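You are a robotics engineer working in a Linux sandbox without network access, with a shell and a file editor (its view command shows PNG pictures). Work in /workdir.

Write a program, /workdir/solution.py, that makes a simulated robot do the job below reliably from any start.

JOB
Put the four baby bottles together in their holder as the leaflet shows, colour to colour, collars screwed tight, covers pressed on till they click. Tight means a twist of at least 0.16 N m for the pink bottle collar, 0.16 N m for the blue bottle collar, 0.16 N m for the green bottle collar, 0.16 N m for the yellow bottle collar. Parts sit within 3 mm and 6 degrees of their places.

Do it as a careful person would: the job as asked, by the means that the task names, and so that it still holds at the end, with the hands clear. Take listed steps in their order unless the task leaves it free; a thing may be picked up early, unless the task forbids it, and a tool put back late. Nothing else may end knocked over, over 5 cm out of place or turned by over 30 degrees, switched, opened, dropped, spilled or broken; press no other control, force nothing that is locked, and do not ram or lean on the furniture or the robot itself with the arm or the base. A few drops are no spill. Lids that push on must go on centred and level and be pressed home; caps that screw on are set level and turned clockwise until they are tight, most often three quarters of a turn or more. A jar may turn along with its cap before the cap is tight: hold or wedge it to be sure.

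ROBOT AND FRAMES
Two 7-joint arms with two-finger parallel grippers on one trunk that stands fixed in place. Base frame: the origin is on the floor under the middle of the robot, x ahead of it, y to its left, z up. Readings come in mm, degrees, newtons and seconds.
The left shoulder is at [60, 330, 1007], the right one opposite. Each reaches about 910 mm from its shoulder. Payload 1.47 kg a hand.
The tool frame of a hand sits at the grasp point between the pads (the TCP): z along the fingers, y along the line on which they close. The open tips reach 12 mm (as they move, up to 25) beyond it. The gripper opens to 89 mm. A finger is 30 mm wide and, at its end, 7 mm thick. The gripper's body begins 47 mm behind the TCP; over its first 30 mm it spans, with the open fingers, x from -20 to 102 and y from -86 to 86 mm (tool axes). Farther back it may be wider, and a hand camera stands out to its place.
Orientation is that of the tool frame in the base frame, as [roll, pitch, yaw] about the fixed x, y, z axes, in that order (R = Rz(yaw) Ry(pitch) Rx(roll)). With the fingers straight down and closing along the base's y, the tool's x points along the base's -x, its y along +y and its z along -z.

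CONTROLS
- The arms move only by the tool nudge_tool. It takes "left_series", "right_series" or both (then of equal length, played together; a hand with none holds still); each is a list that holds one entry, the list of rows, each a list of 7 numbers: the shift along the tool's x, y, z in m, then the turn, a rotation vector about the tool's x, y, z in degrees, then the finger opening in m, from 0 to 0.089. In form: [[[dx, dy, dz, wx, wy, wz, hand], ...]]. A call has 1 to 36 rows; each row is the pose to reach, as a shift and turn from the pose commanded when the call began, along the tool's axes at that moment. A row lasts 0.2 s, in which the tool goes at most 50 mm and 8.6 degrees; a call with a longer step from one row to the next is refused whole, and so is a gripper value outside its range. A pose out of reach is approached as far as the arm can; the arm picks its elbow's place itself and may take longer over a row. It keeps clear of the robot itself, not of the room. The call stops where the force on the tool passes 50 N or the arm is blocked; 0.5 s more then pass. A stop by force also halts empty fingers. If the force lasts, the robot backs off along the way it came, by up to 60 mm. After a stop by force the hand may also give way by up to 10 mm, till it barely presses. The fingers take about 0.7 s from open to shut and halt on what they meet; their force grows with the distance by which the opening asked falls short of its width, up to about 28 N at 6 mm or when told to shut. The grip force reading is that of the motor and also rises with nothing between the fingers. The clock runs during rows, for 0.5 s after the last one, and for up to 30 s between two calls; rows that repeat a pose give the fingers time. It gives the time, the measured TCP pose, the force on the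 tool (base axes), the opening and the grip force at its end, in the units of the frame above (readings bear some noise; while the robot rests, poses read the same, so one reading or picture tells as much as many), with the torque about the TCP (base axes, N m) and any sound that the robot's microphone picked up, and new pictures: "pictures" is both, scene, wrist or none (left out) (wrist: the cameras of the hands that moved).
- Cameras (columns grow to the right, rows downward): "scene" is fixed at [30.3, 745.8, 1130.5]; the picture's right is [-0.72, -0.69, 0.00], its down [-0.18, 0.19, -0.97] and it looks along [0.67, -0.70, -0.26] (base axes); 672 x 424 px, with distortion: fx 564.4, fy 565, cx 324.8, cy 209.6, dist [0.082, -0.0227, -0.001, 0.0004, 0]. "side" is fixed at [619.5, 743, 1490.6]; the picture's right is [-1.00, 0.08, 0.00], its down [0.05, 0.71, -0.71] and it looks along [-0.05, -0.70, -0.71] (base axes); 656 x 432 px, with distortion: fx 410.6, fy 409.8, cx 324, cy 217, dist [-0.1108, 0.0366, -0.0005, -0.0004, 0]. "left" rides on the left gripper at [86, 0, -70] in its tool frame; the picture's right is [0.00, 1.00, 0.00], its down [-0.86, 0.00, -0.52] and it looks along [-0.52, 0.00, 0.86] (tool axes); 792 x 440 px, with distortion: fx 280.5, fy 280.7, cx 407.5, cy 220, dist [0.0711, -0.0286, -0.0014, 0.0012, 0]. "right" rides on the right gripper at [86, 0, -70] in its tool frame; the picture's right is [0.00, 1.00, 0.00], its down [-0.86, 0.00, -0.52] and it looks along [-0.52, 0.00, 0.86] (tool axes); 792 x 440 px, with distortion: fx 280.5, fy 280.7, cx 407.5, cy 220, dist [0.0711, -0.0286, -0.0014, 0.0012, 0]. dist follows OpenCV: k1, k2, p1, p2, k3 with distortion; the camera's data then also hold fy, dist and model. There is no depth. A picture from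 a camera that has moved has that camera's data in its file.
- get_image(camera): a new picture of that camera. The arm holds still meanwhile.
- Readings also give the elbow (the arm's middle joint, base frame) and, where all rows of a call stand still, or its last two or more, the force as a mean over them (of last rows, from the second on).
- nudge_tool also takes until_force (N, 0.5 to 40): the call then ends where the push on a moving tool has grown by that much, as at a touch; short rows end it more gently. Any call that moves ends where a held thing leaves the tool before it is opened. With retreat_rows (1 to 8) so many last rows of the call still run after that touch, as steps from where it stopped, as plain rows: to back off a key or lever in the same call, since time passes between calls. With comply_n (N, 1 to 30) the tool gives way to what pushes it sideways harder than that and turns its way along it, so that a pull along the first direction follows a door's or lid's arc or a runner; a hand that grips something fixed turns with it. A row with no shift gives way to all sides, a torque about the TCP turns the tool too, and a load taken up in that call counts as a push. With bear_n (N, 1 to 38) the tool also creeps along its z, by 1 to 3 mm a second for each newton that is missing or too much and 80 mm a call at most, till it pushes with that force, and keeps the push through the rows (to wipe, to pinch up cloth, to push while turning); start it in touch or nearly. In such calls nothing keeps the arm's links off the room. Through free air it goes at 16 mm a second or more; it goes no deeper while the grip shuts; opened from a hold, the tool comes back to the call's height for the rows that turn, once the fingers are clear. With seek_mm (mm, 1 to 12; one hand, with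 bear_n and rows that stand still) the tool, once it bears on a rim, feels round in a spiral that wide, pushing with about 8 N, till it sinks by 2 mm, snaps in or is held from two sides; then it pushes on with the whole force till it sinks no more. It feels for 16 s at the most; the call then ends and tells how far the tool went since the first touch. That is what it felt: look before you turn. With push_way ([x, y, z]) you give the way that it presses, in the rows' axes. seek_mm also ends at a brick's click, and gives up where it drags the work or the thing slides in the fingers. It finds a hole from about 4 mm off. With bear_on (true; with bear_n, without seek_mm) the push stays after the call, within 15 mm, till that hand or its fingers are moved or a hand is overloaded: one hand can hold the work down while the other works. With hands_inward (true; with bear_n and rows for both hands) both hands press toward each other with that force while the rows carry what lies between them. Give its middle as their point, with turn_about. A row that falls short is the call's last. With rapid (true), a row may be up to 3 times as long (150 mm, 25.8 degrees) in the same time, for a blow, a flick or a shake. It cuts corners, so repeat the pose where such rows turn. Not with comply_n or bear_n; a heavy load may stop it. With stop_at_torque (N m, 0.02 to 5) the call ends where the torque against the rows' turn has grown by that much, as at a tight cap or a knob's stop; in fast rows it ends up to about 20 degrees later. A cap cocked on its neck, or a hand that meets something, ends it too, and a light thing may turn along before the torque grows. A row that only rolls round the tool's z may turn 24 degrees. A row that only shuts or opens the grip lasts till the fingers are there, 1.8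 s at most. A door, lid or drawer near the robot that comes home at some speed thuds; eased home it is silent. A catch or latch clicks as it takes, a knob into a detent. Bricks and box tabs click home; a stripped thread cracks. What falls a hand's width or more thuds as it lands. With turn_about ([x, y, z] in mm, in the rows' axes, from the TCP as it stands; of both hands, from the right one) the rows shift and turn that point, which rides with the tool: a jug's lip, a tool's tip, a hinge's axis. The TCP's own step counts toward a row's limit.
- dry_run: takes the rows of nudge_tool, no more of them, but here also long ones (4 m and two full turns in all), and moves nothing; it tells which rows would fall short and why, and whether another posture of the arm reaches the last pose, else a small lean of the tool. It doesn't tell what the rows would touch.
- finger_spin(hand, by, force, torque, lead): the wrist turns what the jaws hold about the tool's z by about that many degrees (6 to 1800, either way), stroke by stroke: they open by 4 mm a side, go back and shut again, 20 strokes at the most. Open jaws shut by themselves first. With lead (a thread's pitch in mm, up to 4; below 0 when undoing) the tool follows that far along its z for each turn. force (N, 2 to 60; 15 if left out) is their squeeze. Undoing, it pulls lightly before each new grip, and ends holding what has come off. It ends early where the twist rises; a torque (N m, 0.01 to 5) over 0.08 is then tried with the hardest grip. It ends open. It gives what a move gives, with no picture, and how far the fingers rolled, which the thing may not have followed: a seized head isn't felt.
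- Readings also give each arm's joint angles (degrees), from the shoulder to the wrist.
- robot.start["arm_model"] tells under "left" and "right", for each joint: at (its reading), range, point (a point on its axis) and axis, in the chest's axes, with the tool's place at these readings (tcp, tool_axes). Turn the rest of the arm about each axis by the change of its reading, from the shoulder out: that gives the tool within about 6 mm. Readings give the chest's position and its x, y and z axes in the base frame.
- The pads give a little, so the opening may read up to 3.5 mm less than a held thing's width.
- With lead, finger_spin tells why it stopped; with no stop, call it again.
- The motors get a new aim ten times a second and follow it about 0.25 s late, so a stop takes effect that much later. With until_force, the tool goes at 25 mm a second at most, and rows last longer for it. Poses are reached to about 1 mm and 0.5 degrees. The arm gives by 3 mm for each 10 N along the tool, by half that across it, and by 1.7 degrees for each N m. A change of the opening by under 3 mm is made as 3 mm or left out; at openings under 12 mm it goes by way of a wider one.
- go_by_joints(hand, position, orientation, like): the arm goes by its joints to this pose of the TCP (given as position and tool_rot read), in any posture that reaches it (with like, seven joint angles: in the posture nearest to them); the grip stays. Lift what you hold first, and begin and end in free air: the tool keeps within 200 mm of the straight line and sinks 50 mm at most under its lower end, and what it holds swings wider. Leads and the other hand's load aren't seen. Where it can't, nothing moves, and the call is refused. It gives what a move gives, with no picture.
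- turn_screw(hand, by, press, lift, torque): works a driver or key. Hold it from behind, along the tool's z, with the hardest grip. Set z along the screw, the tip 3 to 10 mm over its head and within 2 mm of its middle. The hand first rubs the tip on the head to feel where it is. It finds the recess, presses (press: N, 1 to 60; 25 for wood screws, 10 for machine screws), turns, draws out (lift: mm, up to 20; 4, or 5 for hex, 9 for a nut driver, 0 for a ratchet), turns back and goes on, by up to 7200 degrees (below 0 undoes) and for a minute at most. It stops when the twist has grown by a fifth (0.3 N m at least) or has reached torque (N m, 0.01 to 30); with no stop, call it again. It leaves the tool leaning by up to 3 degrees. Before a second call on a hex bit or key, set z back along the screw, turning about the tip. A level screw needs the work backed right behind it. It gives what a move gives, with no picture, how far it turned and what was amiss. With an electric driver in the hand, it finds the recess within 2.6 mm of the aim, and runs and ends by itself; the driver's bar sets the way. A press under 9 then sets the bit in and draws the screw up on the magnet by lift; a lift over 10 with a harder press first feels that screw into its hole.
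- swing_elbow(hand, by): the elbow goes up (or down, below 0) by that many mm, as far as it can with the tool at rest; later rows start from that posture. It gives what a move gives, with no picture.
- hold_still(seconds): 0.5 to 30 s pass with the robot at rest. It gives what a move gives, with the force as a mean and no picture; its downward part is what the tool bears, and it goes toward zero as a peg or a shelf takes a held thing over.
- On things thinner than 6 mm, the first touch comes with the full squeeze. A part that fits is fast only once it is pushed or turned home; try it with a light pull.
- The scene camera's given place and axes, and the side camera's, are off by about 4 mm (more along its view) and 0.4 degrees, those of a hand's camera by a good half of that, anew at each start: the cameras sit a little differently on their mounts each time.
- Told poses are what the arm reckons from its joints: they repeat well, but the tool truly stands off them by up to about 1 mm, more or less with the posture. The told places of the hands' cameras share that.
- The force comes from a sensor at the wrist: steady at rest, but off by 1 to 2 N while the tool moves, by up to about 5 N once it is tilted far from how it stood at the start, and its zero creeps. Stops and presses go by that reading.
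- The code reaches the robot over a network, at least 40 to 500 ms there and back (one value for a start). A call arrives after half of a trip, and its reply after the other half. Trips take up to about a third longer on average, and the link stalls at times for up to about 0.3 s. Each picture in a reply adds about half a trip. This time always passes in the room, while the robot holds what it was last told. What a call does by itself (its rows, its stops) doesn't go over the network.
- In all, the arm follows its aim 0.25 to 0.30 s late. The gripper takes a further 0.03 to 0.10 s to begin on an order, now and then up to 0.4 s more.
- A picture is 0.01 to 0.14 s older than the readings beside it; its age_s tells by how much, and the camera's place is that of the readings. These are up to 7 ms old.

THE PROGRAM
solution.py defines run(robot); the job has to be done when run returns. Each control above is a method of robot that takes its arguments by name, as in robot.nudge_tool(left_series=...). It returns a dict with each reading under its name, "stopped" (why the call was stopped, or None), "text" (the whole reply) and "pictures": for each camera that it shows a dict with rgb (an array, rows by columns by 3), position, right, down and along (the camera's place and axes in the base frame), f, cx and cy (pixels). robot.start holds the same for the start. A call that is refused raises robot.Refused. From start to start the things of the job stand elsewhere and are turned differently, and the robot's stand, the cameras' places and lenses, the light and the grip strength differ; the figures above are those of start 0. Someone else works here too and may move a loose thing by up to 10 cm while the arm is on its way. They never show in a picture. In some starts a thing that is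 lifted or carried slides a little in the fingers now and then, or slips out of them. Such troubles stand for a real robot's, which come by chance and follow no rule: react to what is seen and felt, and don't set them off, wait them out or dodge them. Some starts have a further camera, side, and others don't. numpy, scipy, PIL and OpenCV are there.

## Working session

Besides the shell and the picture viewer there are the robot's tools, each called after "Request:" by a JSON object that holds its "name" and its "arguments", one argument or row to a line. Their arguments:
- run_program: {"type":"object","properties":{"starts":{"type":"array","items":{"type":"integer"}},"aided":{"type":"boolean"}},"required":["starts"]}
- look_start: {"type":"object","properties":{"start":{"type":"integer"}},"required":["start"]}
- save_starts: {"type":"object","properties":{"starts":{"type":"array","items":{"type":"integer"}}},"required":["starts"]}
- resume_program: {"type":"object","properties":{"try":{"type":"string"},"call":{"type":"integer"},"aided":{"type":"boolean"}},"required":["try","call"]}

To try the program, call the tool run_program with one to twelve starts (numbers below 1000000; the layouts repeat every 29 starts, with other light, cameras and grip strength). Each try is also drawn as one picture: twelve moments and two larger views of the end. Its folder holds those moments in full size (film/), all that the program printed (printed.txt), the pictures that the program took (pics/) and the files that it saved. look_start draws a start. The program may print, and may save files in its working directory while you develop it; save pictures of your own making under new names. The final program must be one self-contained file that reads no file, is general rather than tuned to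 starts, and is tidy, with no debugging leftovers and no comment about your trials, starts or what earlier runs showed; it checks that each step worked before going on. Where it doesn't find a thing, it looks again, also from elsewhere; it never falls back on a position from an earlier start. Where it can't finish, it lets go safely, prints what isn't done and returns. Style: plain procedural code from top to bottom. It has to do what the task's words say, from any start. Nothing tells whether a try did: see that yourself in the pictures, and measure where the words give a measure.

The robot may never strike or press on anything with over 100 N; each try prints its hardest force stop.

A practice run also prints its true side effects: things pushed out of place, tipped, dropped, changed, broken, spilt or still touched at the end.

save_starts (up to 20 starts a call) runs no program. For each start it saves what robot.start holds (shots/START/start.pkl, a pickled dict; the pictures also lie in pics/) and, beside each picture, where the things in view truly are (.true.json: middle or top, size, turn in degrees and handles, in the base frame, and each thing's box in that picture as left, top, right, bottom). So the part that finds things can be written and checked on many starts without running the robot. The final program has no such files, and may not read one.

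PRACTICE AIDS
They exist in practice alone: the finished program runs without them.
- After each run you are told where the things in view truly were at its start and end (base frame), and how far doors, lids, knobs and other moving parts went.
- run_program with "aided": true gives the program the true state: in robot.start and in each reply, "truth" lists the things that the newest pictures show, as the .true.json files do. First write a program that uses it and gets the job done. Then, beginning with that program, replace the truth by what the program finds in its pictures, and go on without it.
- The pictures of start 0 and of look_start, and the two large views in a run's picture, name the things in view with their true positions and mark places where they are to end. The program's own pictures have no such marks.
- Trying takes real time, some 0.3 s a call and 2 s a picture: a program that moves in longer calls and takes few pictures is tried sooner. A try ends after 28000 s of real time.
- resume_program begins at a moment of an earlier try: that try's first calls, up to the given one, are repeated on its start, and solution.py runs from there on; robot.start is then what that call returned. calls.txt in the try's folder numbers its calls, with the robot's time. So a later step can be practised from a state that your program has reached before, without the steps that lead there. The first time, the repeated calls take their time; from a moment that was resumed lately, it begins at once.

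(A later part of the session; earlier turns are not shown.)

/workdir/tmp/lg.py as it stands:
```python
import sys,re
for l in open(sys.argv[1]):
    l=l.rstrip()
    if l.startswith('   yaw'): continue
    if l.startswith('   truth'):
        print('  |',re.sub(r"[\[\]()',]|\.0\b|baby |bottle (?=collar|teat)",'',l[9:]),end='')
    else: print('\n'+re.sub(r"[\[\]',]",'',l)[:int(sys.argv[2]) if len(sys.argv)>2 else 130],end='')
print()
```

Request:
{"name": "resume_program", "arguments": {
  "try": "009_start0",
  "call": 304,
  "aided": true
}}

```text
start 0: the program ran to its end; ended at 563 s after 55 calls; force stops 0; side effects: bb collar pink is still touched; picture: runs/012_start0/film.png
truly, at the start (base frame, mm): pink baby bottle middle [748.0, 324.0, 789.0], turned -68.0 degrees; vent tube middle [721.0, -119.0, 784.0], turned -84.0 degrees; bottle teat middle [646.0, 198.0, 760.0], turned -98.0 degrees; blue baby bottle middle [621.0, 414.0, 789.0], turned -89.0 degrees; vent tube middle [728.0, -185.0, 784.0], turned -84.0 degrees; bottle teat middle [666.0, 138.0, 760.0], turned -83.0 degrees; green baby bottle middle [626.0, 323.0, 789.0], turned -74.0 degrees; vent tube middle [787.0, -112.0, 784.0], turned -84.0 degrees; bottle teat middle [630.0, 80.0, 760.0], turned -104.0 degrees; yellow baby bottle middle [728.0, 417.0, 789.0], turned -89.0 degrees; vent tube middle [794.0, -178.0, 784.0], turned -84.0 degrees; bottle teat middle [650.0, 15.0, 760.0], turned -108.0 degrees; pink bottle collar middle [548.0, 73.0, 752.0], turned -96.0 degrees; pink teat cover middle [647.0, -97.0, 762.0], turned -97.0 degrees; blue bottle collar middle [568.0, 218.0, 752.0], turned -117.0 degrees; blue teat cover middle [558.0, -98.0, 762.0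], turned -83.0 degrees
truly, at the end (base frame, mm): pink baby bottle middle [750.0, 220.0, 796.0], turned 36.0 degrees; vent tube middle [752.0, -12.0, 819.0], turned -78.0 degrees; bottle teat middle [749.0, 214.0, 869.0], turned 17.0 degrees; blue baby bottle middle [751.0, 144.0, 794.0], turned -112.0 degrees; vent tube middle [750.0, 218.0, 820.0], turned 59.0 degrees; bottle teat middle [752.0, 144.0, 868.0], turned -81.0 degrees; green baby bottle middle [752.0, 66.0, 794.0], turned -94.0 degrees; vent tube middle [752.0, 143.0, 819.0], turned -66.0 degrees; bottle teat middle [752.0, 66.0, 868.0], turned -103.0 degrees; yellow baby bottle middle [751.0, -12.0, 794.0], turned -123.0 degrees; vent tube middle [751.0, 67.0, 819.0], turned -66.0 degrees; bottle teat middle [751.0, -13.0, 868.0], turned -106.0 degrees; pink bottle collar middle [750.0, 216.0, 846.0], turned 147.0 degrees; pink teat cover middle [647.0, -97.0, 762.0], turned -97.0 degrees; blue bottle collar middle [568.0, 218.0, 752.0], turned -117.0 degrees; blue teat cover middle [558.0, -98.0, 762.0], turned -83.0 degrees
bear 1 tz 0.002 539.0 [751.1, 221.4, 877.9]  F [2.4, 3.5, 2.1] T [0.39, -0.32, 0.0] gap 40.8 28.1 
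   truth [('pink baby bottle', [750.0, 221.0, 794.0], 120.0, 1, [745.0, 844.0]), ('pink bottle collar', [751.0, 220.0, 845.0], -125.0, 1, [833.0, 858.0])]
up 541.3 [750.3, 215.5, 878.3] err [-2.4 -4.6 -2.3] F [0.0, -0.4, -0.5] T [0.05, -0.01, -0.01] gap 58.0 0.1 
regrip tz -0.011 545.1 [751.4, 219.9, 878.5]  F [-0.4, 0.6, 0.1] T [0.19, 0.05, -0.01] gap 40.8 27.6 
   truth [('pink baby bottle', [752.0, 220.0, 794.0], 119.0, 1, [745.0, 844.0]), ('pink bottle collar', [752.0, 220.0, 845.0], -126.0, 1, [833.0, 858.0])]
bear 36 tz 0.058 547.6 [753.7, 220.4, 878.3]  F [-13.7, 4.3, 36.5] T [0.52, 0.65, 0.07] gap 40.8 28.5 
   truth [('pink baby bottle', [753.0, 221.0, 794.0], 119.0, 1, [745.0, 844.0]), ('pink bottle collar', [754.0, 221.0, 845.0], -126.0, 1, [832.0, 858.0])]
turn tz 0.426 549.5 [753.4, 222.9, 878.0]  F [-12.3, 7.0, 35.8] T [0.63, 0.58, 0.4] gap 40.8 28.0 
   truth [('pink baby bottle', [753.0, 223.0, 794.0], 99.0, 1, [745.0, 844.0]), ('pink bottle collar', [754.0, 223.0, 845.0], -147.0, 1, [832.0, 858.0])]
turn tz 0.276 551.3 [754.3, 222.9, 878.0]  F [-12.3, 8.1, 37.0] T [0.7, 0.64, 0.24] gap 40.8 28.2 
   truth [('pink baby bottle', [753.0, 223.0, 795.0], 78.0, 2, [745.0, 845.0]), ('pink bottle collar', [755.0, 222.0, 845.0], -169.0, 2, [832.0, 859.0])]
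turn tz 0.250 553.1 [755.3, 221.0, 878.5]  F [-10.6, 7.6, 37.3] T [0.65, 0.43, 0.23] gap 40.8 28.4 
   truth [('pink baby bottle', [753.0, 222.0, 795.0], 56.0, 3, [745.0, 846.0]), ('pink bottle collar', [756.0, 220.0, 846.0], 168.0, 3, [832.0, 860.0])]
turn tz 0.370 555.0 [755.1, 219.6, 878.7]  F [-8.6, 7.9, 35.8] T [0.57, 0.45, 0.36] gap 40.8 28.1 
   truth [('pink baby bottle', [753.0, 221.0, 795.0], 36.0, 4, [745.0, 846.0]), ('pink bottle collar', [755.0, 219.0, 846.0], 146.0, 4, [832.0, 860.0])]
bear 1 tz 0.014 557.2 [752.6, 219.2, 878.8]  F [2.8, 3.8, 1.6] T [0.46, -0.33, 0.0] gap 40.8 27.7 
   truth [('pink baby bottle', [751.0, 220.0, 795.0], 35.0, 3, [745.0, 845.0]), ('pink bottle collar', [753.0, 218.0, 846.0], 145.0, 3, [832.0, 860.0])]
up 559.5 [750.3, 215.9, 878.4] err [-2.4 -4.2 -2.2] F [0.1, -0.4, -0.2] T [0.05, 0.01, 0.0] gap 58.0 0.0 
regrip tz -0.001 563.3 [751.6, 216.9, 881.5]  F [-0.1, -0.6, 3.7] T [0.0, 0.03, 0.0] gap 39.6 27.5 
   truth [('pink baby bottle', [750.0, 220.0, 796.0], 36.0, 5, [744.0, 847.0]), ('pink bottle collar', [750.0, 216.0, 846.0], 147.0, 5, [832.0, 861.0])]
```

```bash
cd /workdir; python3 tmp/lg.py runs/012_start0/printed.txt 135
```

```text
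bear 1 tz -0.003 464.0 751.5 220.9 851.8  F 5.7 1.1 0.4 T 0.15 -0.54 -0.01 gap 46.0 25.8  | pink bottle 750 220 794 163 1 745 844 pink collar 751 220 848 -128 1 835 860
up 466.5 748.9 217.0 878.3 err -3.7 -3.  -2.3 F 0.2 -0.5 -0.4 T 0.05 0.05 0.0 gap 58.3 0.0
regrip tz -0.011 471.4 750.3 220.8 880.0  F -0.8 -0.1 2.8 T 0.02 0.05 -0.01 gap 40.8 28.0  | pink bottle 750 222 794 165 1 745 844 pink collar 750 221 847 -128 1 835 860
bear 20 tz -0.005 473.8 751.7 220.9 879.5  F -4.4 0.9 19.9 T 0.08 0.28 0.0 gap 40.8 27.9  | pink bottle 752 221 794 165 0 745 843 pink collar 752 221 847 -128 0 835 860
turn tz 0.007 475.6 751.8 220.9 879.3  F -4.0 2.1 20.2 T 0.05 0.19 0.01 gap 40.8 28.0  | pink bottle 753 221 794 165 0 745 843 pink collar 753 221 847 -150 0 835 860
turn tz 0.009 477.5 751.5 221.4 879.4  F -2.8 2.5 18.8 T 0.03 0.26 0.01 gap 40.8 27.4  | pink bottle 752 221 794 165 0 745 843 pink collar 752 221 847 -172 0 835 859
turn tz 0.021 479.3 751.7 221.9 879.1  F -3.3 3.0 20.7 T 0.05 0.32 0.02 gap 40.8 27.6  | pink bottle 752 221 794 165 0 745 843 pink collar 752 221 847 166 0 834 859
turn tz 0.013 481.1 752.0 222.1 878.7  F -2.1 3.4 19.5 T 0.2 0.03 0.01 gap 40.8 27.1  | pink bottle 752 221 794 165 0 745 843 pink collar 753 221 847 144 0 834 859
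bear 1 tz 0.018 483.4 749.5 221.8 878.8  F 2.0 1.4 1.0 T 0.26 -0.31 0.02 gap 40.8 27.1  | pink bottle 750 220 794 168 0 745 843 pink collar 750 220 847 144 0 834 859
up 485.3 753.0 220.3 880.2 err  0.3  0.2 -0.4 F 0.3 -0.3 -0.5 T 0.04 0.04 -0.02 gap 58.0 0.1
regrip tz -0.002 489.7 754.0 223.4 880.7  F 0.1 -0.5 -0.5 T 0.08 -0.01 0.0 gap 40.8 27.9  | pink bottle 750 220 794 167 0 745 843 pink collar 750 220 847 143 0 834 859
bear 20 tz -0.006 492.0 756.7 223.7 880.7  F -4.2 1.3 19.4 T 0.13 0.28 -0.02 gap 40.8 27.9  | pink bottle 752 220 795 167 1 745 844 pink collar 753 220 847 143 1 834 860
turn tz 0.019 493.9 757.7 221.6 880.4  F -3.3 1.6 18.2 T 0.16 0.22 0.01 gap 40.8 27.6  | pink bottle 752 220 794 166 1 745 844 pink collar 753 220 847 120 1 834 860
turn tz -0.004 495.7 757.9 220.3 879.8  F -3.1 1.7 19.3 T 0.11 0.17 -0.01 gap 40.8 27.8  | pink bottle 752 220 794 165 1 745 844 pink collar 753 220 846 98 1 834 859
turn tz -0.007 497.5 757.0 218.9 879.1  F -1.8 3.1 19.1 T 0.3 0.02 -0.02 gap 40.8 27.7  | pink bottle 752 220 794 164 0 745 843 pink collar 752 220 846 76 0 834 859
turn tz 0.014 499.4 755.5 217.9 878.6  F -0.2 3.3 19.4 T 0.31 0.05 0.0 gap 40.8 28.2  | pink bottle 752 221 794 164 0 745 843 pink collar 752 221 846 54 0 834 858
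bear 1 tz -0.002 501.6 753.2 217.7 878.8  F 3.4 1.3 0.3 T 0.32 -0.36 -0.02 gap 40.8 27.4  | pink bottle 750 220 794 167 0 745 843 pink collar 750 220 846 54 0 833 858
up 503.5 752.2 219.4 879.8 err -0.5 -0.7 -0.8 F 0.2 -0.5 -0.4 T 0.06 0.03 -0.02 gap 58.0 0.0
regrip tz 0.009 508.1 753.6 223.1 880.5  F -0.1 -0.5 -0.6 T 0.09 0.01 0.01 gap 40.8 28.1  | pink bottle 750 221 794 166 0 745 843 pink collar 750 220 846 53 0 833 858
bear 25 tz -0.028 510.4 757.6 222.9 880.4  F -4.9 1.3 24.4 T 0.11 0.27 -0.04 gap 40.8 27.8  | pink bottle 753 220 795 166 2 745 844 pink collar 755 220 846 53 2 833 860
turn tz 0.021 512.2 758.6 220.8 880.3  F -4.8 2.3 24.7 T 0.07 0.29 0.01 gap 40.8 28.1  | pink bottle 754 220 795 165 2 745 845 pink collar 755 219 846 31 2 833 859
turn tz 0.033 514.1 757.4 220.1 878.9  F -4.7 3.5 24.7 T 0.27 0.25 0.02 gap 40.4 28.0  | pink bottle 753 220 794 165 1 745 844 pink collar 753 220 846 8 1 833 858
turn tz 0.042 516.1 757.0 218.8 878.5  F -3.9 4.2 25.1 T 0.39 0.23 0.03 gap 40.4 28.1  | pink bottle 753 220 794 165 1 745 844 pink collar 753 220 845 -14 1 833 858
turn tz 0.023 517.9 755.6 217.8 878.3  F -2.3 5.1 25.1 T 0.33 0.15 0.01 gap 40.4 28.2  | pink bottle 753 220 794 165 1 745 844 pink collar 753 220 845 -36 1 833 858
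bear 1 tz 0.000 520.1 752.9 217.7 878.1  F 3.4 3.0 1.6 T 0.37 -0.46 -0.02 gap 40.4 27.5  | pink bottle 750 220 794 168 0 745 843 pink collar 750 220 845 -36 0 833 858
up 522.5 750.0 216.6 878.6 err -2.7 -3.5 -2.  F 0.4 -0.2 -0.3 T 0.03 0.03 -0.03 gap 58.0 0.1
regrip tz 0.001 527.1 750.1 219.7 878.5  F 0.0 -0.6 -0.3 T 0.06 0.02 0.0 gap 40.8 27.3  | pink bottle 750 220 794 168 1 745 844 pink collar 750 220 845 -36 1 833 858
bear 30 tz -0.051 529.4 752.8 220.4 878.3  F -8.9 2.6 30.0 T 0.36 0.51 -0.04 gap 40.8 28.2  | pink bottle 752 220 794 168 1 745 844 pink collar 753 220 845 -37 1 833 858
turn tz 0.043 531.2 752.7 220.4 877.9  F -7.3 3.3 29.4 T 0.28 0.37 0.05 gap 40.8 28.0  | pink bottle 753 220 794 167 1 745 844 pink collar 753 220 845 -58 1 832 858
turn tz 0.221 533.1 753.3 222.2 877.7  F -6.8 4.7 30.2 T 0.43 0.29 0.21 gap 40.8 27.9  | pink bottle 753 222 794 161 1 745 844 pink collar 753 222 845 -80 1 832 858
turn tz 0.211 534.9 753.0 223.2 877.7  F -8.4 6.2 30.6 T 0.48 0.26 0.19 gap 40.8 27.8  | pink bottle 753 223 794 142 1 745 844 pink collar 753 222 845 -102 1 832 858
turn tz 0.280 536.7 753.4 222.5 877.7  F -9.2 7.1 31.7 T 0.49 0.36 0.26 gap 40.8 28.1  | pink bottle 753 222 795 121 1 745 844 pink collar 753 222 845 -124 1 832 858
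bear 1 tz 0.002 539.0 751.1 221.4 877.9  F 2.4 3.5 2.1 T 0.39 -0.32 0.0 gap 40.8 28.1  | pink bottle 750 221 794 120 1 745 844 pink collar 751 220 845 -125 1 833 858
up 541.3 750.3 215.5 878.3 err -2.4 -4.6 -2.3 F 0.0 -0.4 -0.5 T 0.05 -0.01 -0.01 gap 58.0 0.1
regrip tz -0.011 545.1 751.4 219.9 878.5  F -0.4 0.6 0.1 T 0.19 0.05 -0.01 gap 40.8 27.6  | pink bottle 752 220 794 119 1 745 844 pink collar 752 220 845 -126 1 833 858
bear 36 tz 0.058 547.6 753.7 220.4 878.3  F -13.7 4.3 36.5 T 0.52 0.65 0.07 gap 40.8 28.5  | pink bottle 753 221 794 119 1 745 844 pink collar 754 221 845 -126 1 832 858
turn tz 0.426 549.5 753.4 222.9 878.0  F -12.3 7.0 35.8 T 0.63 0.58 0.4 gap 40.8 28.0  | pink bottle 753 223 794 99 1 745 844 pink collar 754 223 845 -147 1 832 858
turn tz 0.276 551.3 754.3 222.9 878.0  F -12.3 8.1 37.0 T 0.7 0.64 0.24 gap 40.8 28.2  | pink bottle 753 223 795 78 2 745 845 pink collar 755 222 845 -169 2 832 859
turn tz 0.250 553.1 755.3 221.0 878.5  F -10.6 7.6 37.3 T 0.65 0.43 0.23 gap 40.8 28.4  | pink bottle 753 222 795 56 3 745 846 pink collar 756 220 846 168 3 832 860
turn tz 0.370 555.0 755.1 219.6 878.7  F -8.6 7.9 35.8 T 0.57 0.45 0.36 gap 40.8 28.1  | pink bottle 753 221 795 36 4 745 846 pink collar 755 219 846 146 4 832 860
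bear 1 tz 0.014 557.2 752.6 219.2 878.8  F 2.8 3.8 1.6 T 0.46 -0.33 0.0 gap 40.8 27.7  | pink bottle 751 220 795 35 3 745 845 pink collar 753 218 846 145 3 832 860
up 559.5 750.3 215.9 878.4 err -2.4 -4.2 -2.2 F 0.1 -0.4 -0.2 T 0.05 0.01 0.0 gap 58.0 0.0
regrip tz -0.001 563.3 751.6 216.9 881.5  F -0.1 -0.6 3.7 T 0.0 0.03 0.0 gap 39.6 27.5  | pink bottle 750 220 796 36 5 744 847 pink collar 750 216 846 147 5 832 861
```

```bash
cd /workdir; ls; ls tmp runs; cat tmp/base.py
```

```text
pics
runs
shots
solution.py
start0
tmp
runs:
002_start1
004_start0
005_start0
006_start0
007_start0
008_start0
009_start0
010_start0
011_start0
012_start0

tmp:
a.png
b.png
base.py
cal.py
cam.py
e1.py
e2.py
e3.py
e4.py
e5.py
e6.py
kin.py
lg.py
m.py
mont.py
ov.py
import pickle
import numpy as np
import cv2
from scipy.spatial.transform import Rotation as Rot

S = {}
SH = {'left': np.array([60., 330., 1007.]), 'right': np.array([60., -330., 1007.])}

def init(robot):
    S['robot'] = robot; S['r'] = robot.start; S['n'] = 0
    S['cmd'] = {h: pose(h) for h in SH}
    S['open'] = {h: robot.start[h + '_finger_gap'] for h in SH}

def pose(h):
    r = S['r']
    return np.array(r[h + '_position'], float), Rot.from_euler('xyz', r[h + '_tool_rot'], degrees=True).as_matrix()

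def ori(yaw=0., lean=0.):
    return Rot.from_euler('z', yaw, degrees=True).as_matrix() @ Rot.from_euler('y', -lean, degrees=True).as_matrix() @ np.diag([1., -1., -1.])

def rows_to(h, way, step=40., turn=8.):
    p0, R0 = S['cmd'][h]
    p, R, rows = p0, R0, []
    g = S['open'][h]
    for q, Q, g2 in way:
        q = p if q is None else np.array(q, float); Q = R if Q is None else Q
        g = g if g2 is None else g2
        w = Rot.from_matrix(R.T @ Q).as_rotvec()
        n = max(1, int(np.ceil(max(np.linalg.norm(q - p) / step, np.degrees(np.linalg.norm(w)) / turn))))
        for i in range(1, n + 1):
            pi = p + (q - p) * i / n; Ri = R @ Rot.from_rotvec(w * i / n).as_matrix()
            rows.append((pi, Ri, g))
        p, R = q, Q
    return rows

def send(h, rows, **kw):
    p0, R0 = S['cmd'][h]
    ser = [[*map(float, R0.T @ (p - p0) / 1000), *map(float, Rot.from_matrix(R0.T @ R).as_rotvec(degrees=True)), float(g) / 1000] for p, R, g in rows]
    r = S['robot'].nudge_tool(**{h + '_series': [ser]}, **kw)
    S['r'] = r
    S['open'][h] = rows[-1][2]
    S['cmd'][h] = rows[-1][:2]
    if r['stopped'] or any(k in kw for k in ('bear_n', 'comply_n')) or np.linalg.norm(pose(h)[0] - rows[-1][0]) > 6:
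        S['cmd'][h] = pose(h)
    return r

def go(h, p=None, R=None, g=None, step=40., turn=8., **kw):
    rows = rows_to(h, [(p, R, g)], step, turn)
    while len(rows) > 36:
        send(h, rows[:36]); rows = rows[36:]
    return send(h, rows, **kw)

def show(h, tag=''):
    r = S['r']
    print(tag, 't', r['time_s'], h, r[h + '_position'], r[h + '_tool_rot'], 'F', r[h + '_ft_force'], 'T', r[h + '_ft_torque'], 'gap', r[h + '_finger_gap'], r[h + '_grip_force'], 'J', r[h + '_joint angles'], 'stop', r['stopped'])
    extra = [l for l in r['text'].split('\n') if not l.startswith(('time_s', 'left_', 'right_', 'chest'))]
    if extra: print('     ', extra)

def keep(name):
    pickle.dump(S['r'], open(name + '.pkl', 'wb'))

def jump(h, p, R, like):
    S['r'] = S['robot'].go_by_joints(hand=h, position=[float(v) for v in p], orientation=[float(v) for v in Rot.from_matrix(R).as_euler('xyz', degrees=True)], like=like)
    S['cmd'][h] = (np.array(p, float), R)

def snap(cam, name=None):
    r = S['robot'].get_image(camera=cam)
    return r

def rad(h, p):
    d = np.array(p[:2]) - SH[h][:2]
    return np.degrees(np.arctan2(d[1], d[0]))

def tip(g):
    return 12 + np.sqrt(55 ** 2 - (35.5 - (89 - g) / 2) ** 2) - 42

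def hold_pose(xy, zc, yaw, lean, w, d):
    R = ori(yaw, lean)
    return np.array([xy[0], xy[1], zc + d * np.sin(np.radians(lean))]) - R @ [-15 + d, 0, tip(w)], R

UP = np.array([0, 0, 1.])
WELL = {c: np.array([751.1, 105.1 + 78 * (1.5 - i)]) for i, c in enumerate(['pink', 'blue', 'green', 'yellow'])}

def brief(h, tag='', want=None):
    r = S['r']
    e = '' if want is None else 'err %s' % np.round(pose(h)[0] - want, 1)
    extra = [l for l in r['text'].split('\n') if not l.startswith(('time_s', 'left_', 'right_', 'chest')) and 'joints allow' not in l]
    print(tag, r['time_s'], r[h + '_position'], e, 'F', r[h + '_ft_force'], 'T', r[h + '_ft_torque'], 'gap', r[h + '_finger_gap'], r[h + '_grip_force'], [e[:150] for e in extra] or '')

def truth(name, near=None):
    th = [t for t in S['r'].get('truth', []) if name in t['name']]
    if near is not None:
        th.sort(key=lambda t: np.linalg.norm(np.array(t['centre'][:2]) - near[:2]))
        th = th[:1]
    print('   truth', [(t['name'], t['centre'], t['yaw'], t['tilt'], t['foot_top_z']) for t in th])

def rest(h, n=2, **kw):
    p, R = S['cmd'][h]
    return send(h, [(p, R, S['open'][h])] * n, **kw)

def exact(h, p, R, tag=None):
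    go(h, p, R); rest(h, 1)
    if tag: brief(h, tag + ' a', p)
    for k in range(2):
        q, Q = pose(h)
        if np.linalg.norm((q - p)) < .35: break
        c, C = S['cmd'][h]
        send(h, [(c + p - q, R @ Q.T @ C, S['open'][h])] * 2)
        if tag: brief(h, tag + ' b', p)

def shift(h, d, **kw):
    return go(h, S['cmd'][h][0] + np.array(d, float), **kw)

def carry(h, name, a, za, b, zb, w, d, lean, up, g0, force=3, let=True, pics=False):
    p, R = hold_pose(a, za, rad(h, a), lean, w, d)
    q = pose(h)[0]
    if q[2] < up: shift(h, (up - q[2]) * UP)
    go(h, [p[0], p[1], up], R, g=g0)
    go(h, p + 10 * UP); shift(h, -10 * UP)
    go(h, g=0); brief(h, 'shut', p)
    go(h, [p[0], p[1], up]); rest(h, pictures='wrist'); brief(h, 'lift'); truth(name, np.array(a))
    p, R = hold_pose(b, zb, rad(h, b), lean, w, d)
    go(h, [p[0], p[1], up], R); rest(h)
    go(h, p + 15 * UP, step=15); rest(h, pictures='wrist'); brief(h, 'over', p); truth(name, b)
    shift(h, -20 * UP, until_force=force, step=3); brief(h, 'in', p)
    rest(h, pictures='wrist'); brief(h, 'in', p); truth(name, b)
    if let:
        go(h, g=w + 12); shift(h, 50 * UP); rest(h, pictures='wrist'); truth(name, b)

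def arc(h, ctr, deg, per=8., dz=0., g=None, **kw):
    p, R = S['cmd'][h]
    c = np.array([ctr[0], ctr[1], 0.])
    n = int(np.ceil(abs(deg) / per))
    rows = []
    for i in range(1, n + 1):
        Q = Rot.from_euler('z', deg * i / n, degrees=True).as_matrix()
        rows.append((c + Q @ (p - c) + dz * i / n * UP, Q @ R, S['open'][h] if g is None else g))
    if 'bear_n' in kw: kw['push_way'] = [float(v) for v in R.T @ -UP]
    return send(h, rows, **kw)
```

```bash
cd /workdir; cat tmp/cam.py; echo -------; cat tmp/cal.py; echo ------; cat tmp/kin.py; echo -----; cat tmp/mont.py; echo ----; cat tmp/lg.py
```

```text
import json, cv2, numpy as np
def load(path):
    c=json.load(open(path+'.json'))
    c={k:(np.array(v,float) if isinstance(v,list) else v) for k,v in c.items()}
    c['rgb']=cv2.imread(path+'.png')[:,:,::-1].copy()
    return c
def project(c,P):
    P=np.asarray(P,float)-c['position']
    x,y,z=P@c['right'],P@c['down'],P@c['along']
    x=x/z;y=y/z
    k1,k2,p1,p2,k3=c['dist']
    r=x*x+y*y
    return np.stack([c['f']*(x*k+2*p1*x*y+p2*(r+2*x*x))+c['cx'],c['fy']*(y*k+p1*(r+2*y*y)+2*p2*x*y)+c['cy']],-1)
def rays(c,uv):
    uv=np.asarray(uv,float)
    a=(uv[...,0]-c['cx'])/c['f'];b=(uv[...,1]-c['cy'])/c['fy']
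    k1,k2,p1,p2,k3=c['dist']
    x,y=a,b
    for _ in range(12):
        r=x*x+y*y;k=1+r*(k1+r*(k2+r*k3))
        x,y=(a-2*p1*x*y-p2*(r+2*x*x))/k,(b-p1*(r+2*y*y)-2*p2*x*y)/k
    return x[...,None]*c['right']+y[...,None]*c['down']+c['along']
def onplane(c,uv,z):
    d=rays(c,uv); return c['position']+d*((z-c['position'][2])/d[...,2])[...,None]
def rect(c,z,x0,x1,y0,y1,s):
    xs=np.arange(x1,x0,-1/s);ys=np.arange(y1,y0,-1/s)
    X,Y=np.meshgrid(xs,ys,indexing='ij')
    uv=project(c,np.stack([X,Y,np.full_like(X,z)],-1)).astype(np.float32)
    return cv2.remap(c['rgb'],uv[...,0],uv[...,1],cv2.INTER_CUBIC)
def tri(obs):
    A=np.zeros((3,3));b=np.zeros(3)
    for c,uv in obs:
        d=rays(c,uv);d/=np.linalg.norm(d);M=np.eye(3)-np.outer(d,d);A+=M;b+=M@c['position']
    return np.linalg.solve(A,b)
def elev(c,ctr,z0,z1,half,s):
    # view on the upright plane through ctr that faces the camera
    d=np.array([ctr[0],ctr[1]])-c['position'][:2];d/=np.linalg.norm(d);n=np.array([d[1],-d[0]])
    us=np.arange(-half,half,1/s);zs=np.arange(z1,z0,-1/s)
    Z,U=np.meshgrid(zs,us,indexing='ij')
    uv=project(c,np.stack([ctr[0]+U*n[0],ctr[1]+U*n[1],Z],-1)).astype(np.float32)
    return cv2.remap(c['rgb'],uv[...,0],uv[...,1],cv2.INTER_CUBIC)
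-------
import sys; sys.path.insert(0,'tmp')
from cam import *
from scipy.optimize import least_squares
from scipy.spatial.transform import Rotation as Rot
from scipy.ndimage import map_coordinates
def fix(c,m):
    A=np.stack([c['right'],c['down'],c['along']],1)
    u,_,vt=np.linalg.svd(A);A=u@vt
    B=A@Rot.from_rotvec(m[3:6],degrees=True).as_matrix()
    d=dict(c,position=c['position']+A@m[:3],right=B[:,0],down=B[:,1],along=B[:,2])
    if len(m)>6: d.update(f=c['f']*(1+m[6]/100),fy=c['fy']*(1+m[6]/100),cx=c['cx']+m[7],cy=c['cy']+m[8])
    return d
def holder(q):
    x,y,z,yaw,pitch,rad,tw,th,off=q
    P=[];N=[];K=[]
    a=np.linspace(0,2*np.pi,40,endpoint=False)
    for i in range(4):
        cy=(1.5-i)*pitch
        for t in a: P.append([rad*np.cos(t),cy+rad*np.sin(t)]);N.append([np.cos(t),np.sin(t)]);K.append(0)
        for s in (-1,1):
            for t in np.linspace(-.8,.8,8): P.append([-off+s*th,cy+t*tw]);N.append([s,0]);K.append(1)
            for t in np.linspace(-.5,.5,3): P.append([-off+t*th,cy+s*tw]);N.append([0,s]);K.append(1)
    R=Rot.from_euler('z',yaw,degrees=True).as_matrix()
    P=np.c_[P,np.zeros(len(P))]@R.T+[x,y,z];N=np.c_[N,np.zeros(len(N))]@R.T
    return P,N,np.array(K)
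def search(c,P,N,K,reach):
    uv=project(c,P);T=np.cross([0,0,1],N)
    t=project(c,P+.1*T)-uv;n=np.stack([t[:,1],-t[:,0]],1);n/=np.linalg.norm(n,axis=1)[:,None]
    n*=np.sign(((project(c,P+.1*N)-uv)*n).sum(1))[:,None]
    s=np.arange(-reach-2,reach+2.01,.5)
    g=(uv[:,None]+s[None,:,None]*n[:,None]).astype(np.float32)
    im=cv2.GaussianBlur(c['rgb'].astype(np.float32),(0,0),.8)
    v=cv2.remap(im,g[...,0],g[...,1],cv2.INTER_LINEAR).mean(-1)
    d=v[:,2:]-v[:,:-2];s=s[1:-1]
    i=d[:,2:-2].argmax(1)+2;k=np.arange(len(i))
    a,b,e=d[k,i-1],d[k,i],d[k,i+1]
    off=s[i]+.5*np.clip(.5*(a-e)/np.minimum(a-2*b+e,-1e-6),-1,1)
    H,W=im.shape[:2]
    ok=(b>3)&(v.min(1)>38)&(g[...,0].min(1)>0)&(g[...,0].max(1)<W-1)&(g[...,1].min(1)>0)&(g[...,1].max(1)<H-1)&(i>2)&(i<d.shape[1]-3)
    return uv+off[:,None]*n,n,ok
def calib(C,q0,free_dims=False,intr=False,verbose=True):
    names=list(C)
    def unpack(v):
        return v[:9],{'left':v[9:18],'right':v[18:27]},v[27:].reshape(-1,6)
    def cams(v):
        q,m,e=unpack(v)
        return [fix(fix(C[n],m[n.split('_')[1]]),e[i]) for i,n in enumerate(names)]
    v0=np.r_[q0,np.zeros(18+6*len(names))];v=v0.copy()
    ms=[2]*3+[.25]*3+([.5,2,2] if intr else [1e-3]*3)
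    sig=np.r_[[20,20,20,5],[1e-3]+[1 if free_dims else 1e-3]*4,ms,ms,np.tile([.3]*3+[.03]*3,len(names))]
    for reach in (9,5,3,2):
        P,N,K=holder(v[:9]);obs=[search(c,P,N,K,reach) for c in cams(v)]
        def res(v):
            P,N,K=holder(v[:9])
            r=np.concatenate([((project(c,P)-u)*n).sum(1)[ok] for c,(u,n,ok) in zip(cams(v),obs)])
            r=np.sign(r)*np.sqrt(np.log1p((r/(.2*reach))**2))*.2*reach
            return np.r_[r/.7,(v-v0)/sig]
        v=least_squares(res,v,x_scale=sig,max_nfev=8).x
    q,m,e=unpack(v);P,N,K=holder(q)
    if verbose:
        print(q.round(2));print({k:x.round(2) for k,x in m.items()})
        for nm,c,(u,n,ok),ee in zip(names,cams(v),obs,e): print(nm,ok.sum(),np.median(abs(((project(c,P)-u)*n).sum(1)[ok])).round(2),ee.round(2))
    return q,m
if __name__=='__main__':
    np.set_printoptions(suppress=True,linewidth=200)
    P='runs/004_start0/pics/'
    C={n:load(P+n) for n in ['001_left','002_left','003_left','005_left','006_left','007_left','012_left','014_left','016_right','018_right','019_right','021_right']}
    q,m=calib(C,[749,105,770,0,78,27,20,7,41],True)
    q,m=calib(C,[749,105,770,0,78,27,20,7,41],True,True)
------
import pickle, numpy as np
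from scipy.spatial.transform import Rotation as Rot
from scipy.optimize import least_squares
AM=pickle.load(open('/workdir/shots/0/start.pkl','rb'))['arm_model']
def fk(h,q,upto=7):
    m=AM[h];R=np.eye(3);t=np.zeros(3)
    for i in range(upto):
        a=np.array(m['axis'][i]);a/=np.linalg.norm(a);p=np.array(m['point'][i])
        Q=Rot.from_rotvec(a*(q[i]-m['at'][i]),degrees=True).as_matrix()
        t=R@(p-Q@p)+t;R=R@Q
    if upto<7: return R@np.array(m['point'][upto])+t+[0,0,1007]
    return R@np.array(m['tcp'])+t+[0,0,1007],R@np.array(m['tool_axes']).T
def ori(yaw,lean):
    return Rot.from_euler('z',yaw,degrees=True).as_matrix()@Rot.from_euler('y',-lean,degrees=True).as_matrix()@np.diag([1.,-1,-1])
def ik(h,p,R,q0):
    def res(q):
        a,B=fk(h,q);return np.r_[a-p,Rot.from_matrix(R.T@B).as_rotvec(degrees=True)*3,1e-3*(q-q0)]
    s=least_squares(res,np.array(q0,float));return s.x,np.linalg.norm(s.fun[:6])
if __name__=='__main__':
    np.set_printoptions(suppress=True,precision=1,linewidth=200)
    for h,y in(('left',250),('right',-250)):
        for q0 in ([0,10,0,100,0,60,0],[0,-10,0,100,0,60,0]):
            for p in ([600,y,950],[750,y,850]):
                q,e=ik(h,np.array(p),ori(-8*np.sign(y),20),np.array(q0));print(h,p,q,e,fk(h,q,3))
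    import glob
    for s in range(29):
        d=pickle.load(open(f'shots/{s}/start.pkl','rb'));print(s,d['left_joint angles'],d['right_joint angles'],d['left_tool_rot'],list(d['pictures'])[3:])
-----
import sys, cv2, numpy as np
# mont.py out cols scale [crop l,t,r,b] files...
out, cols, sc = sys.argv[1], int(sys.argv[2]), float(sys.argv[3])
fs = sys.argv[4:]
crop=None
if ',' in fs[0] and not fs[0].endswith('png'):
    crop=list(map(int,fs[0].split(','))); fs=fs[1:]
ims=[]
for f in fs:
    a=cv2.imread(f)
    if crop: a=a[crop[1]:crop[3],crop[0]:crop[2]]
    a=cv2.resize(a,None,fx=sc,fy=sc,interpolation=cv2.INTER_CUBIC if sc>1 else cv2.INTER_AREA)
    cv2.putText(a,f.split('/')[-1][:-4],(3,12),0,0.45,(0,255,255),1)
    ims.append(a)
H=max(a.shape[0] for a in ims);W=max(a.shape[1] for a in ims)
rows=-(-len(ims)//cols)
o=np.zeros((rows*H,cols*W,3),np.uint8)
for i,a in enumerate(ims): o[i//cols*H:i//cols*H+a.shape[0],i%cols*W:i%cols*W+a.shape[1]]=a
cv2.imwrite(out,o)
----
import sys,re
for l in open(sys.argv[1]):
    l=l.rstrip()
    if l.startswith('   yaw'): continue
    if l.startswith('   truth'):
        print('  |',re.sub(r"[\[\]()',]|\.0\b|baby |bottle (?=collar|teat)",'',l[9:]),end='')
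    else: print('\n'+re.sub(r"[\[\]',]",'',l)[:int(sys.argv[2]) if len(sys.argv)>2 else 130],end='')
print()
```

```bash
cd /workdir; for f in tmp/e*.py; do echo "=== $f"; cat $f; done
```

```text
=== tmp/e1.py

def run(robot):
    init(robot)
    print([k for k in robot.start])
    print(robot.start.get('truth'))
    h = 'left'
    r = go(h, [680, 130, 980], ori(0, 35), pictures='wrist'); show(h); print(r['text']); print(r.get('truth'))
    go(h, [730, 200, 960], ori(0, 30), pictures='wrist'); show(h)
    go(h, [730, 60, 960], ori(0, 30), pictures='wrist'); show(h)
    go(h, [700, 120, 900], ori(0, 10), pictures='wrist'); show(h); print(S['r'].get('truth'))
    go(h, [700, 120, 830], ori(0, 10), pictures='wrist'); show(h); print(S['r'].get('truth'))
    go(h, [640, 140, 815], ori(0, 10), pictures='wrist'); show(h); print(S['r'].get('truth'))
    go(h, [550, 140, 800], ori(0, 10), pictures='wrist'); show(h); print(S['r'].get('truth'))
    go(h, [550, 140, 900], ori(0, 10))
    go(h, [626, 323, 900], ori(0, 0))
    go(h, [626, 323, 875], ori(0, 0), pictures='wrist'); show(h)
    go(h, [560, 323, 875], ori(0, 30), pictures='wrist'); show(h)
    go(h, [500, 323, 1000], ori(0, 0))
    h = 'right'
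    go(h, [700, -150, 900], ori(15, 15), pictures='wrist'); show(h); print(S['r'].get('truth'))
    go(h, [720, -119, 850], ori(15, 20), pictures='wrist'); show(h)
    go(h, [560, -100, 820], ori(15, 10), pictures='wrist'); show(h); print(S['r'].get('truth'))
    go(h, [560, -100, 900], ori(15, 10))
    go(h, [740, 10, 900], ori(25, 0), pictures='both'); show(h)
    for k in range(3):
        go(h, pictures='none'); show(h)
=== tmp/e2.py

def run(robot):
    init(robot)
    jump('left', [520, 300, 1020], ori(0, 10), [0, 0, 0, 120, 0, 50, 0]); show('left')
    jump('right', [520, -300, 1020], ori(0, 10), [0, 0, 0, 120, 0, 50, 0]); show('right')
    h = 'left'
    for p, yaw, lean in (([700, 150, 950], -10, 25), ([700, 120, 900], 40, 20), ([700, 80, 900], -60, 25), ([720, 100, 860], -15, 35), ([640, 200, 1000], 0, 20)):
        go(h, p, ori(yaw, lean), pictures='wrist'); show(h)
        robot.hold_still(seconds=1)
        r = snap(h); print(r['text'] if p[2] == 950 else '', r.get('left_position'))
    go(h, [300, 480, 1050], ori(45, 0))
    for g in (89, 70, 52, 34, 11, 0):
        go(h, g=g, pictures='both'); show(h)
    go(h, [300, 480, 1050], ori(-45, 0), g=89)
    go(h, g=89, pictures='both'); show(h)
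    go(h, g=48, pictures='both'); show(h)
    h = 'right'
    for p, yaw, lean in (([650, -100, 1000], 15, 20), ([700, 0, 930], 25, 25), ([680, 30, 900], 70, 25), ([720, -20, 900], -10, 30), ([740, 100, 880], 32, 40)):
        go(h, p, ori(yaw, lean), pictures='wrist'); show(h)
        robot.hold_still(seconds=1)
        r = snap(h)
    snap('scene'); snap('side')
=== tmp/e3.py

def run(robot):
    init(robot)
    jump('left', [520, 300, 1020], ori(0, 10), [0, 0, 0, 120, 0, 50, 0])
    jump('right', [520, -300, 1020], ori(0, 10), [0, 0, 0, 120, 0, 50, 0])
    h = 'left'
    for c, xy, lean in (('yellow', (728, 417), 20), ('green', (626, 323), 15), ('blue', (621, 414), 12), ('pink', (748, 324), 12)):
        p, R = hold_pose(xy, 782, rad(h, xy), lean, 52, 10)
        go(h, p + 130 * UP, R, g=70)
        exact(h, p + 10 * UP, R, c)
        shift(h, -10 * UP); brief(h, 'down', p)
        go(h, g=0); brief(h, 'shut', p)
        shift(h, 130 * UP); rest(h, pictures='wrist'); brief(h, 'lift'); truth(c + ' baby')
        p, R = hold_pose(WELL[c], 782, rad(h, WELL[c]), lean, 52, 10)
        go(h, p + 130 * UP, R)
        exact(h, p + 36 * UP, R, 'over')
        rest(h, pictures='wrist'); truth(c + ' baby')
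        shift(h, -38 * UP, until_force=4, step=5); brief(h, 'in', p)
        rest(h, pictures='wrist'); brief(h, 'in', p); truth(c + ' baby')
        go(h, g=64); brief(h, 'open', p)
        shift(h, 130 * UP); rest(h, pictures='wrist'); truth(c + ' baby')
    go(h, [560, 300, 1000], ori(0, 10))
    h = 'right'
    for c, xy, lean in (('yellow', (721, -119), 20), ('green', (728, -185), 26), ('blue', (787, -112), 37)):
        p, R = hold_pose(xy, 808.5, rad(h, xy), lean, 34, 7)
        go(h, p + 80 * UP, R, g=50); rest(h, pictures='wrist')
        exact(h, p + 10 * UP, R, c)
        shift(h, -10 * UP); brief(h, 'down', p)
        go(h, g=0); brief(h, 'shut', p)
        shift(h, 115 * UP); rest(h, pictures='wrist'); brief(h, 'lift'); truth('vent', np.array(xy))
        p, R = hold_pose(WELL[c], 843.5, rad(h, WELL[c]), lean, 34, 7)
        go(h, p + 80 * UP, R); rest(h, pictures='both'); truth('vent', WELL[c])
        exact(h, p + 12 * UP, R, 'over')
        rest(h, pictures='wrist'); truth('vent', WELL[c])
        shift(h, -16 * UP, until_force=3, step=3); brief(h, 'in', p)
        rest(h, pictures='wrist'); brief(h, 'in', p); truth('vent', WELL[c])
        go(h, g=46); brief(h, 'open', p)
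        shift(h, 60 * UP); rest(h, pictures='wrist'); truth('vent', WELL[c])
=== tmp/e4.py

def run(robot):
    init(robot)
    go('right', [600, -200, 980], ori(10, 20))
    carry('left', 'vent', WELL['green'], 844, WELL['pink'], 844, 34, 7, 16, 960, 50)
    go('left', [560, 300, 1000], ori(0, 10))
    carry('right', 'vent', (794, -178), 810, WELL['green'], 844, 34, 7, 26, 960, 50)
    go('right', [600, -200, 980], ori(10, 20))
    for c, xy, lean in (('yellow', (650, 15), 20), ('green', (630, 80), 16), ('blue', (666, 138), 12), ('pink', (646, 198), 12)):
        carry('left', 'teat', xy, 766, WELL[c], 875.5, 11, 10, lean, 960, 30)
    carry('left', 'pink bottle collar', (548, 73), 742.5, WELL['pink'], 836, 48, 10, 15, 960, 66, let=False)
=== tmp/e5.py

def run(robot):
    init(robot)
    h = 'left'; S['open'][h] = 0
    w = WELL['pink']
    def tell(tag):
        brief(h, tag); print('   yaw', S['r'][h + '_tool_rot']); truth('pink b')
    def regrip(zc):
        go(h, g=58)
        S['cmd'][h] = pose(h)
        p, R = S['cmd'][h]
        arc(h, w, rad(h, w) + 45 - np.degrees(np.arctan2(R[1, 0], R[0, 0])))
        go(h, *hold_pose(w, zc, rad(h, w) + 45, 15, 48, 10))
        go(h, g=0); tell('regrip')
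    arc(h, w, -45, dz=-.8); tell('turn')
    for k in range(5):
        regrip(839.5 - .7 * k)
        arc(h, w, -90, dz=-1.5, stop_at_torque=.25); tell('turn')
    for F in (10, 20, 30):
        regrip(838)
        p, R = S['cmd'][h]
        rest(h, 5, bear_n=F, push_way=[float(v) for v in R.T @ -UP]); tell('bear %d' % F)
        for k in range(3):
            arc(h, w, -30, per=4, bear_n=F); tell('turn')
=== tmp/e6.py

def run(robot):
    init(robot)
    h = 'left'; S['open'][h] = 0
    w = WELL['pink']
    def tell(tag):
        r = S['r']
        p = pose(h)[0]
        tz = r[h + '_ft_torque'][2] + np.cross((p - [w[0], w[1], 0]) / 1000, r[h + '_ft_force'])[2]
        brief(h, tag + ' tz %.3f' % tz); truth('pink b')
    def bear(F, n=8):
        p, R = S['cmd'][h]
        rest(h, n, bear_n=F, push_way=[float(v) for v in R.T @ -UP]); tell('bear %d' % F)
    def regrip(zc, span):
        bear(1)
        go(h, g=58)
        S['cmd'][h] = pose(h)
        p, R = S['cmd'][h]
        go(h, *hold_pose(w, zc, np.degrees(np.arctan2(R[1, 0], R[0, 0])), 15, 43, 6)); brief(h, 'up', S['cmd'][h][0])
        arc(h, w, rad(h, w) + span - np.degrees(np.arctan2(R[1, 0], R[0, 0])))
        go(h, g=0, pictures='wrist'); tell('regrip')
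    for F in (20, 20, 25, 30, 36):
        regrip(854, 45)
        bear(F)
        for k in range(4):
            arc(h, w, -22, per=4, bear_n=F); tell('turn')
    regrip(854, 0)
```

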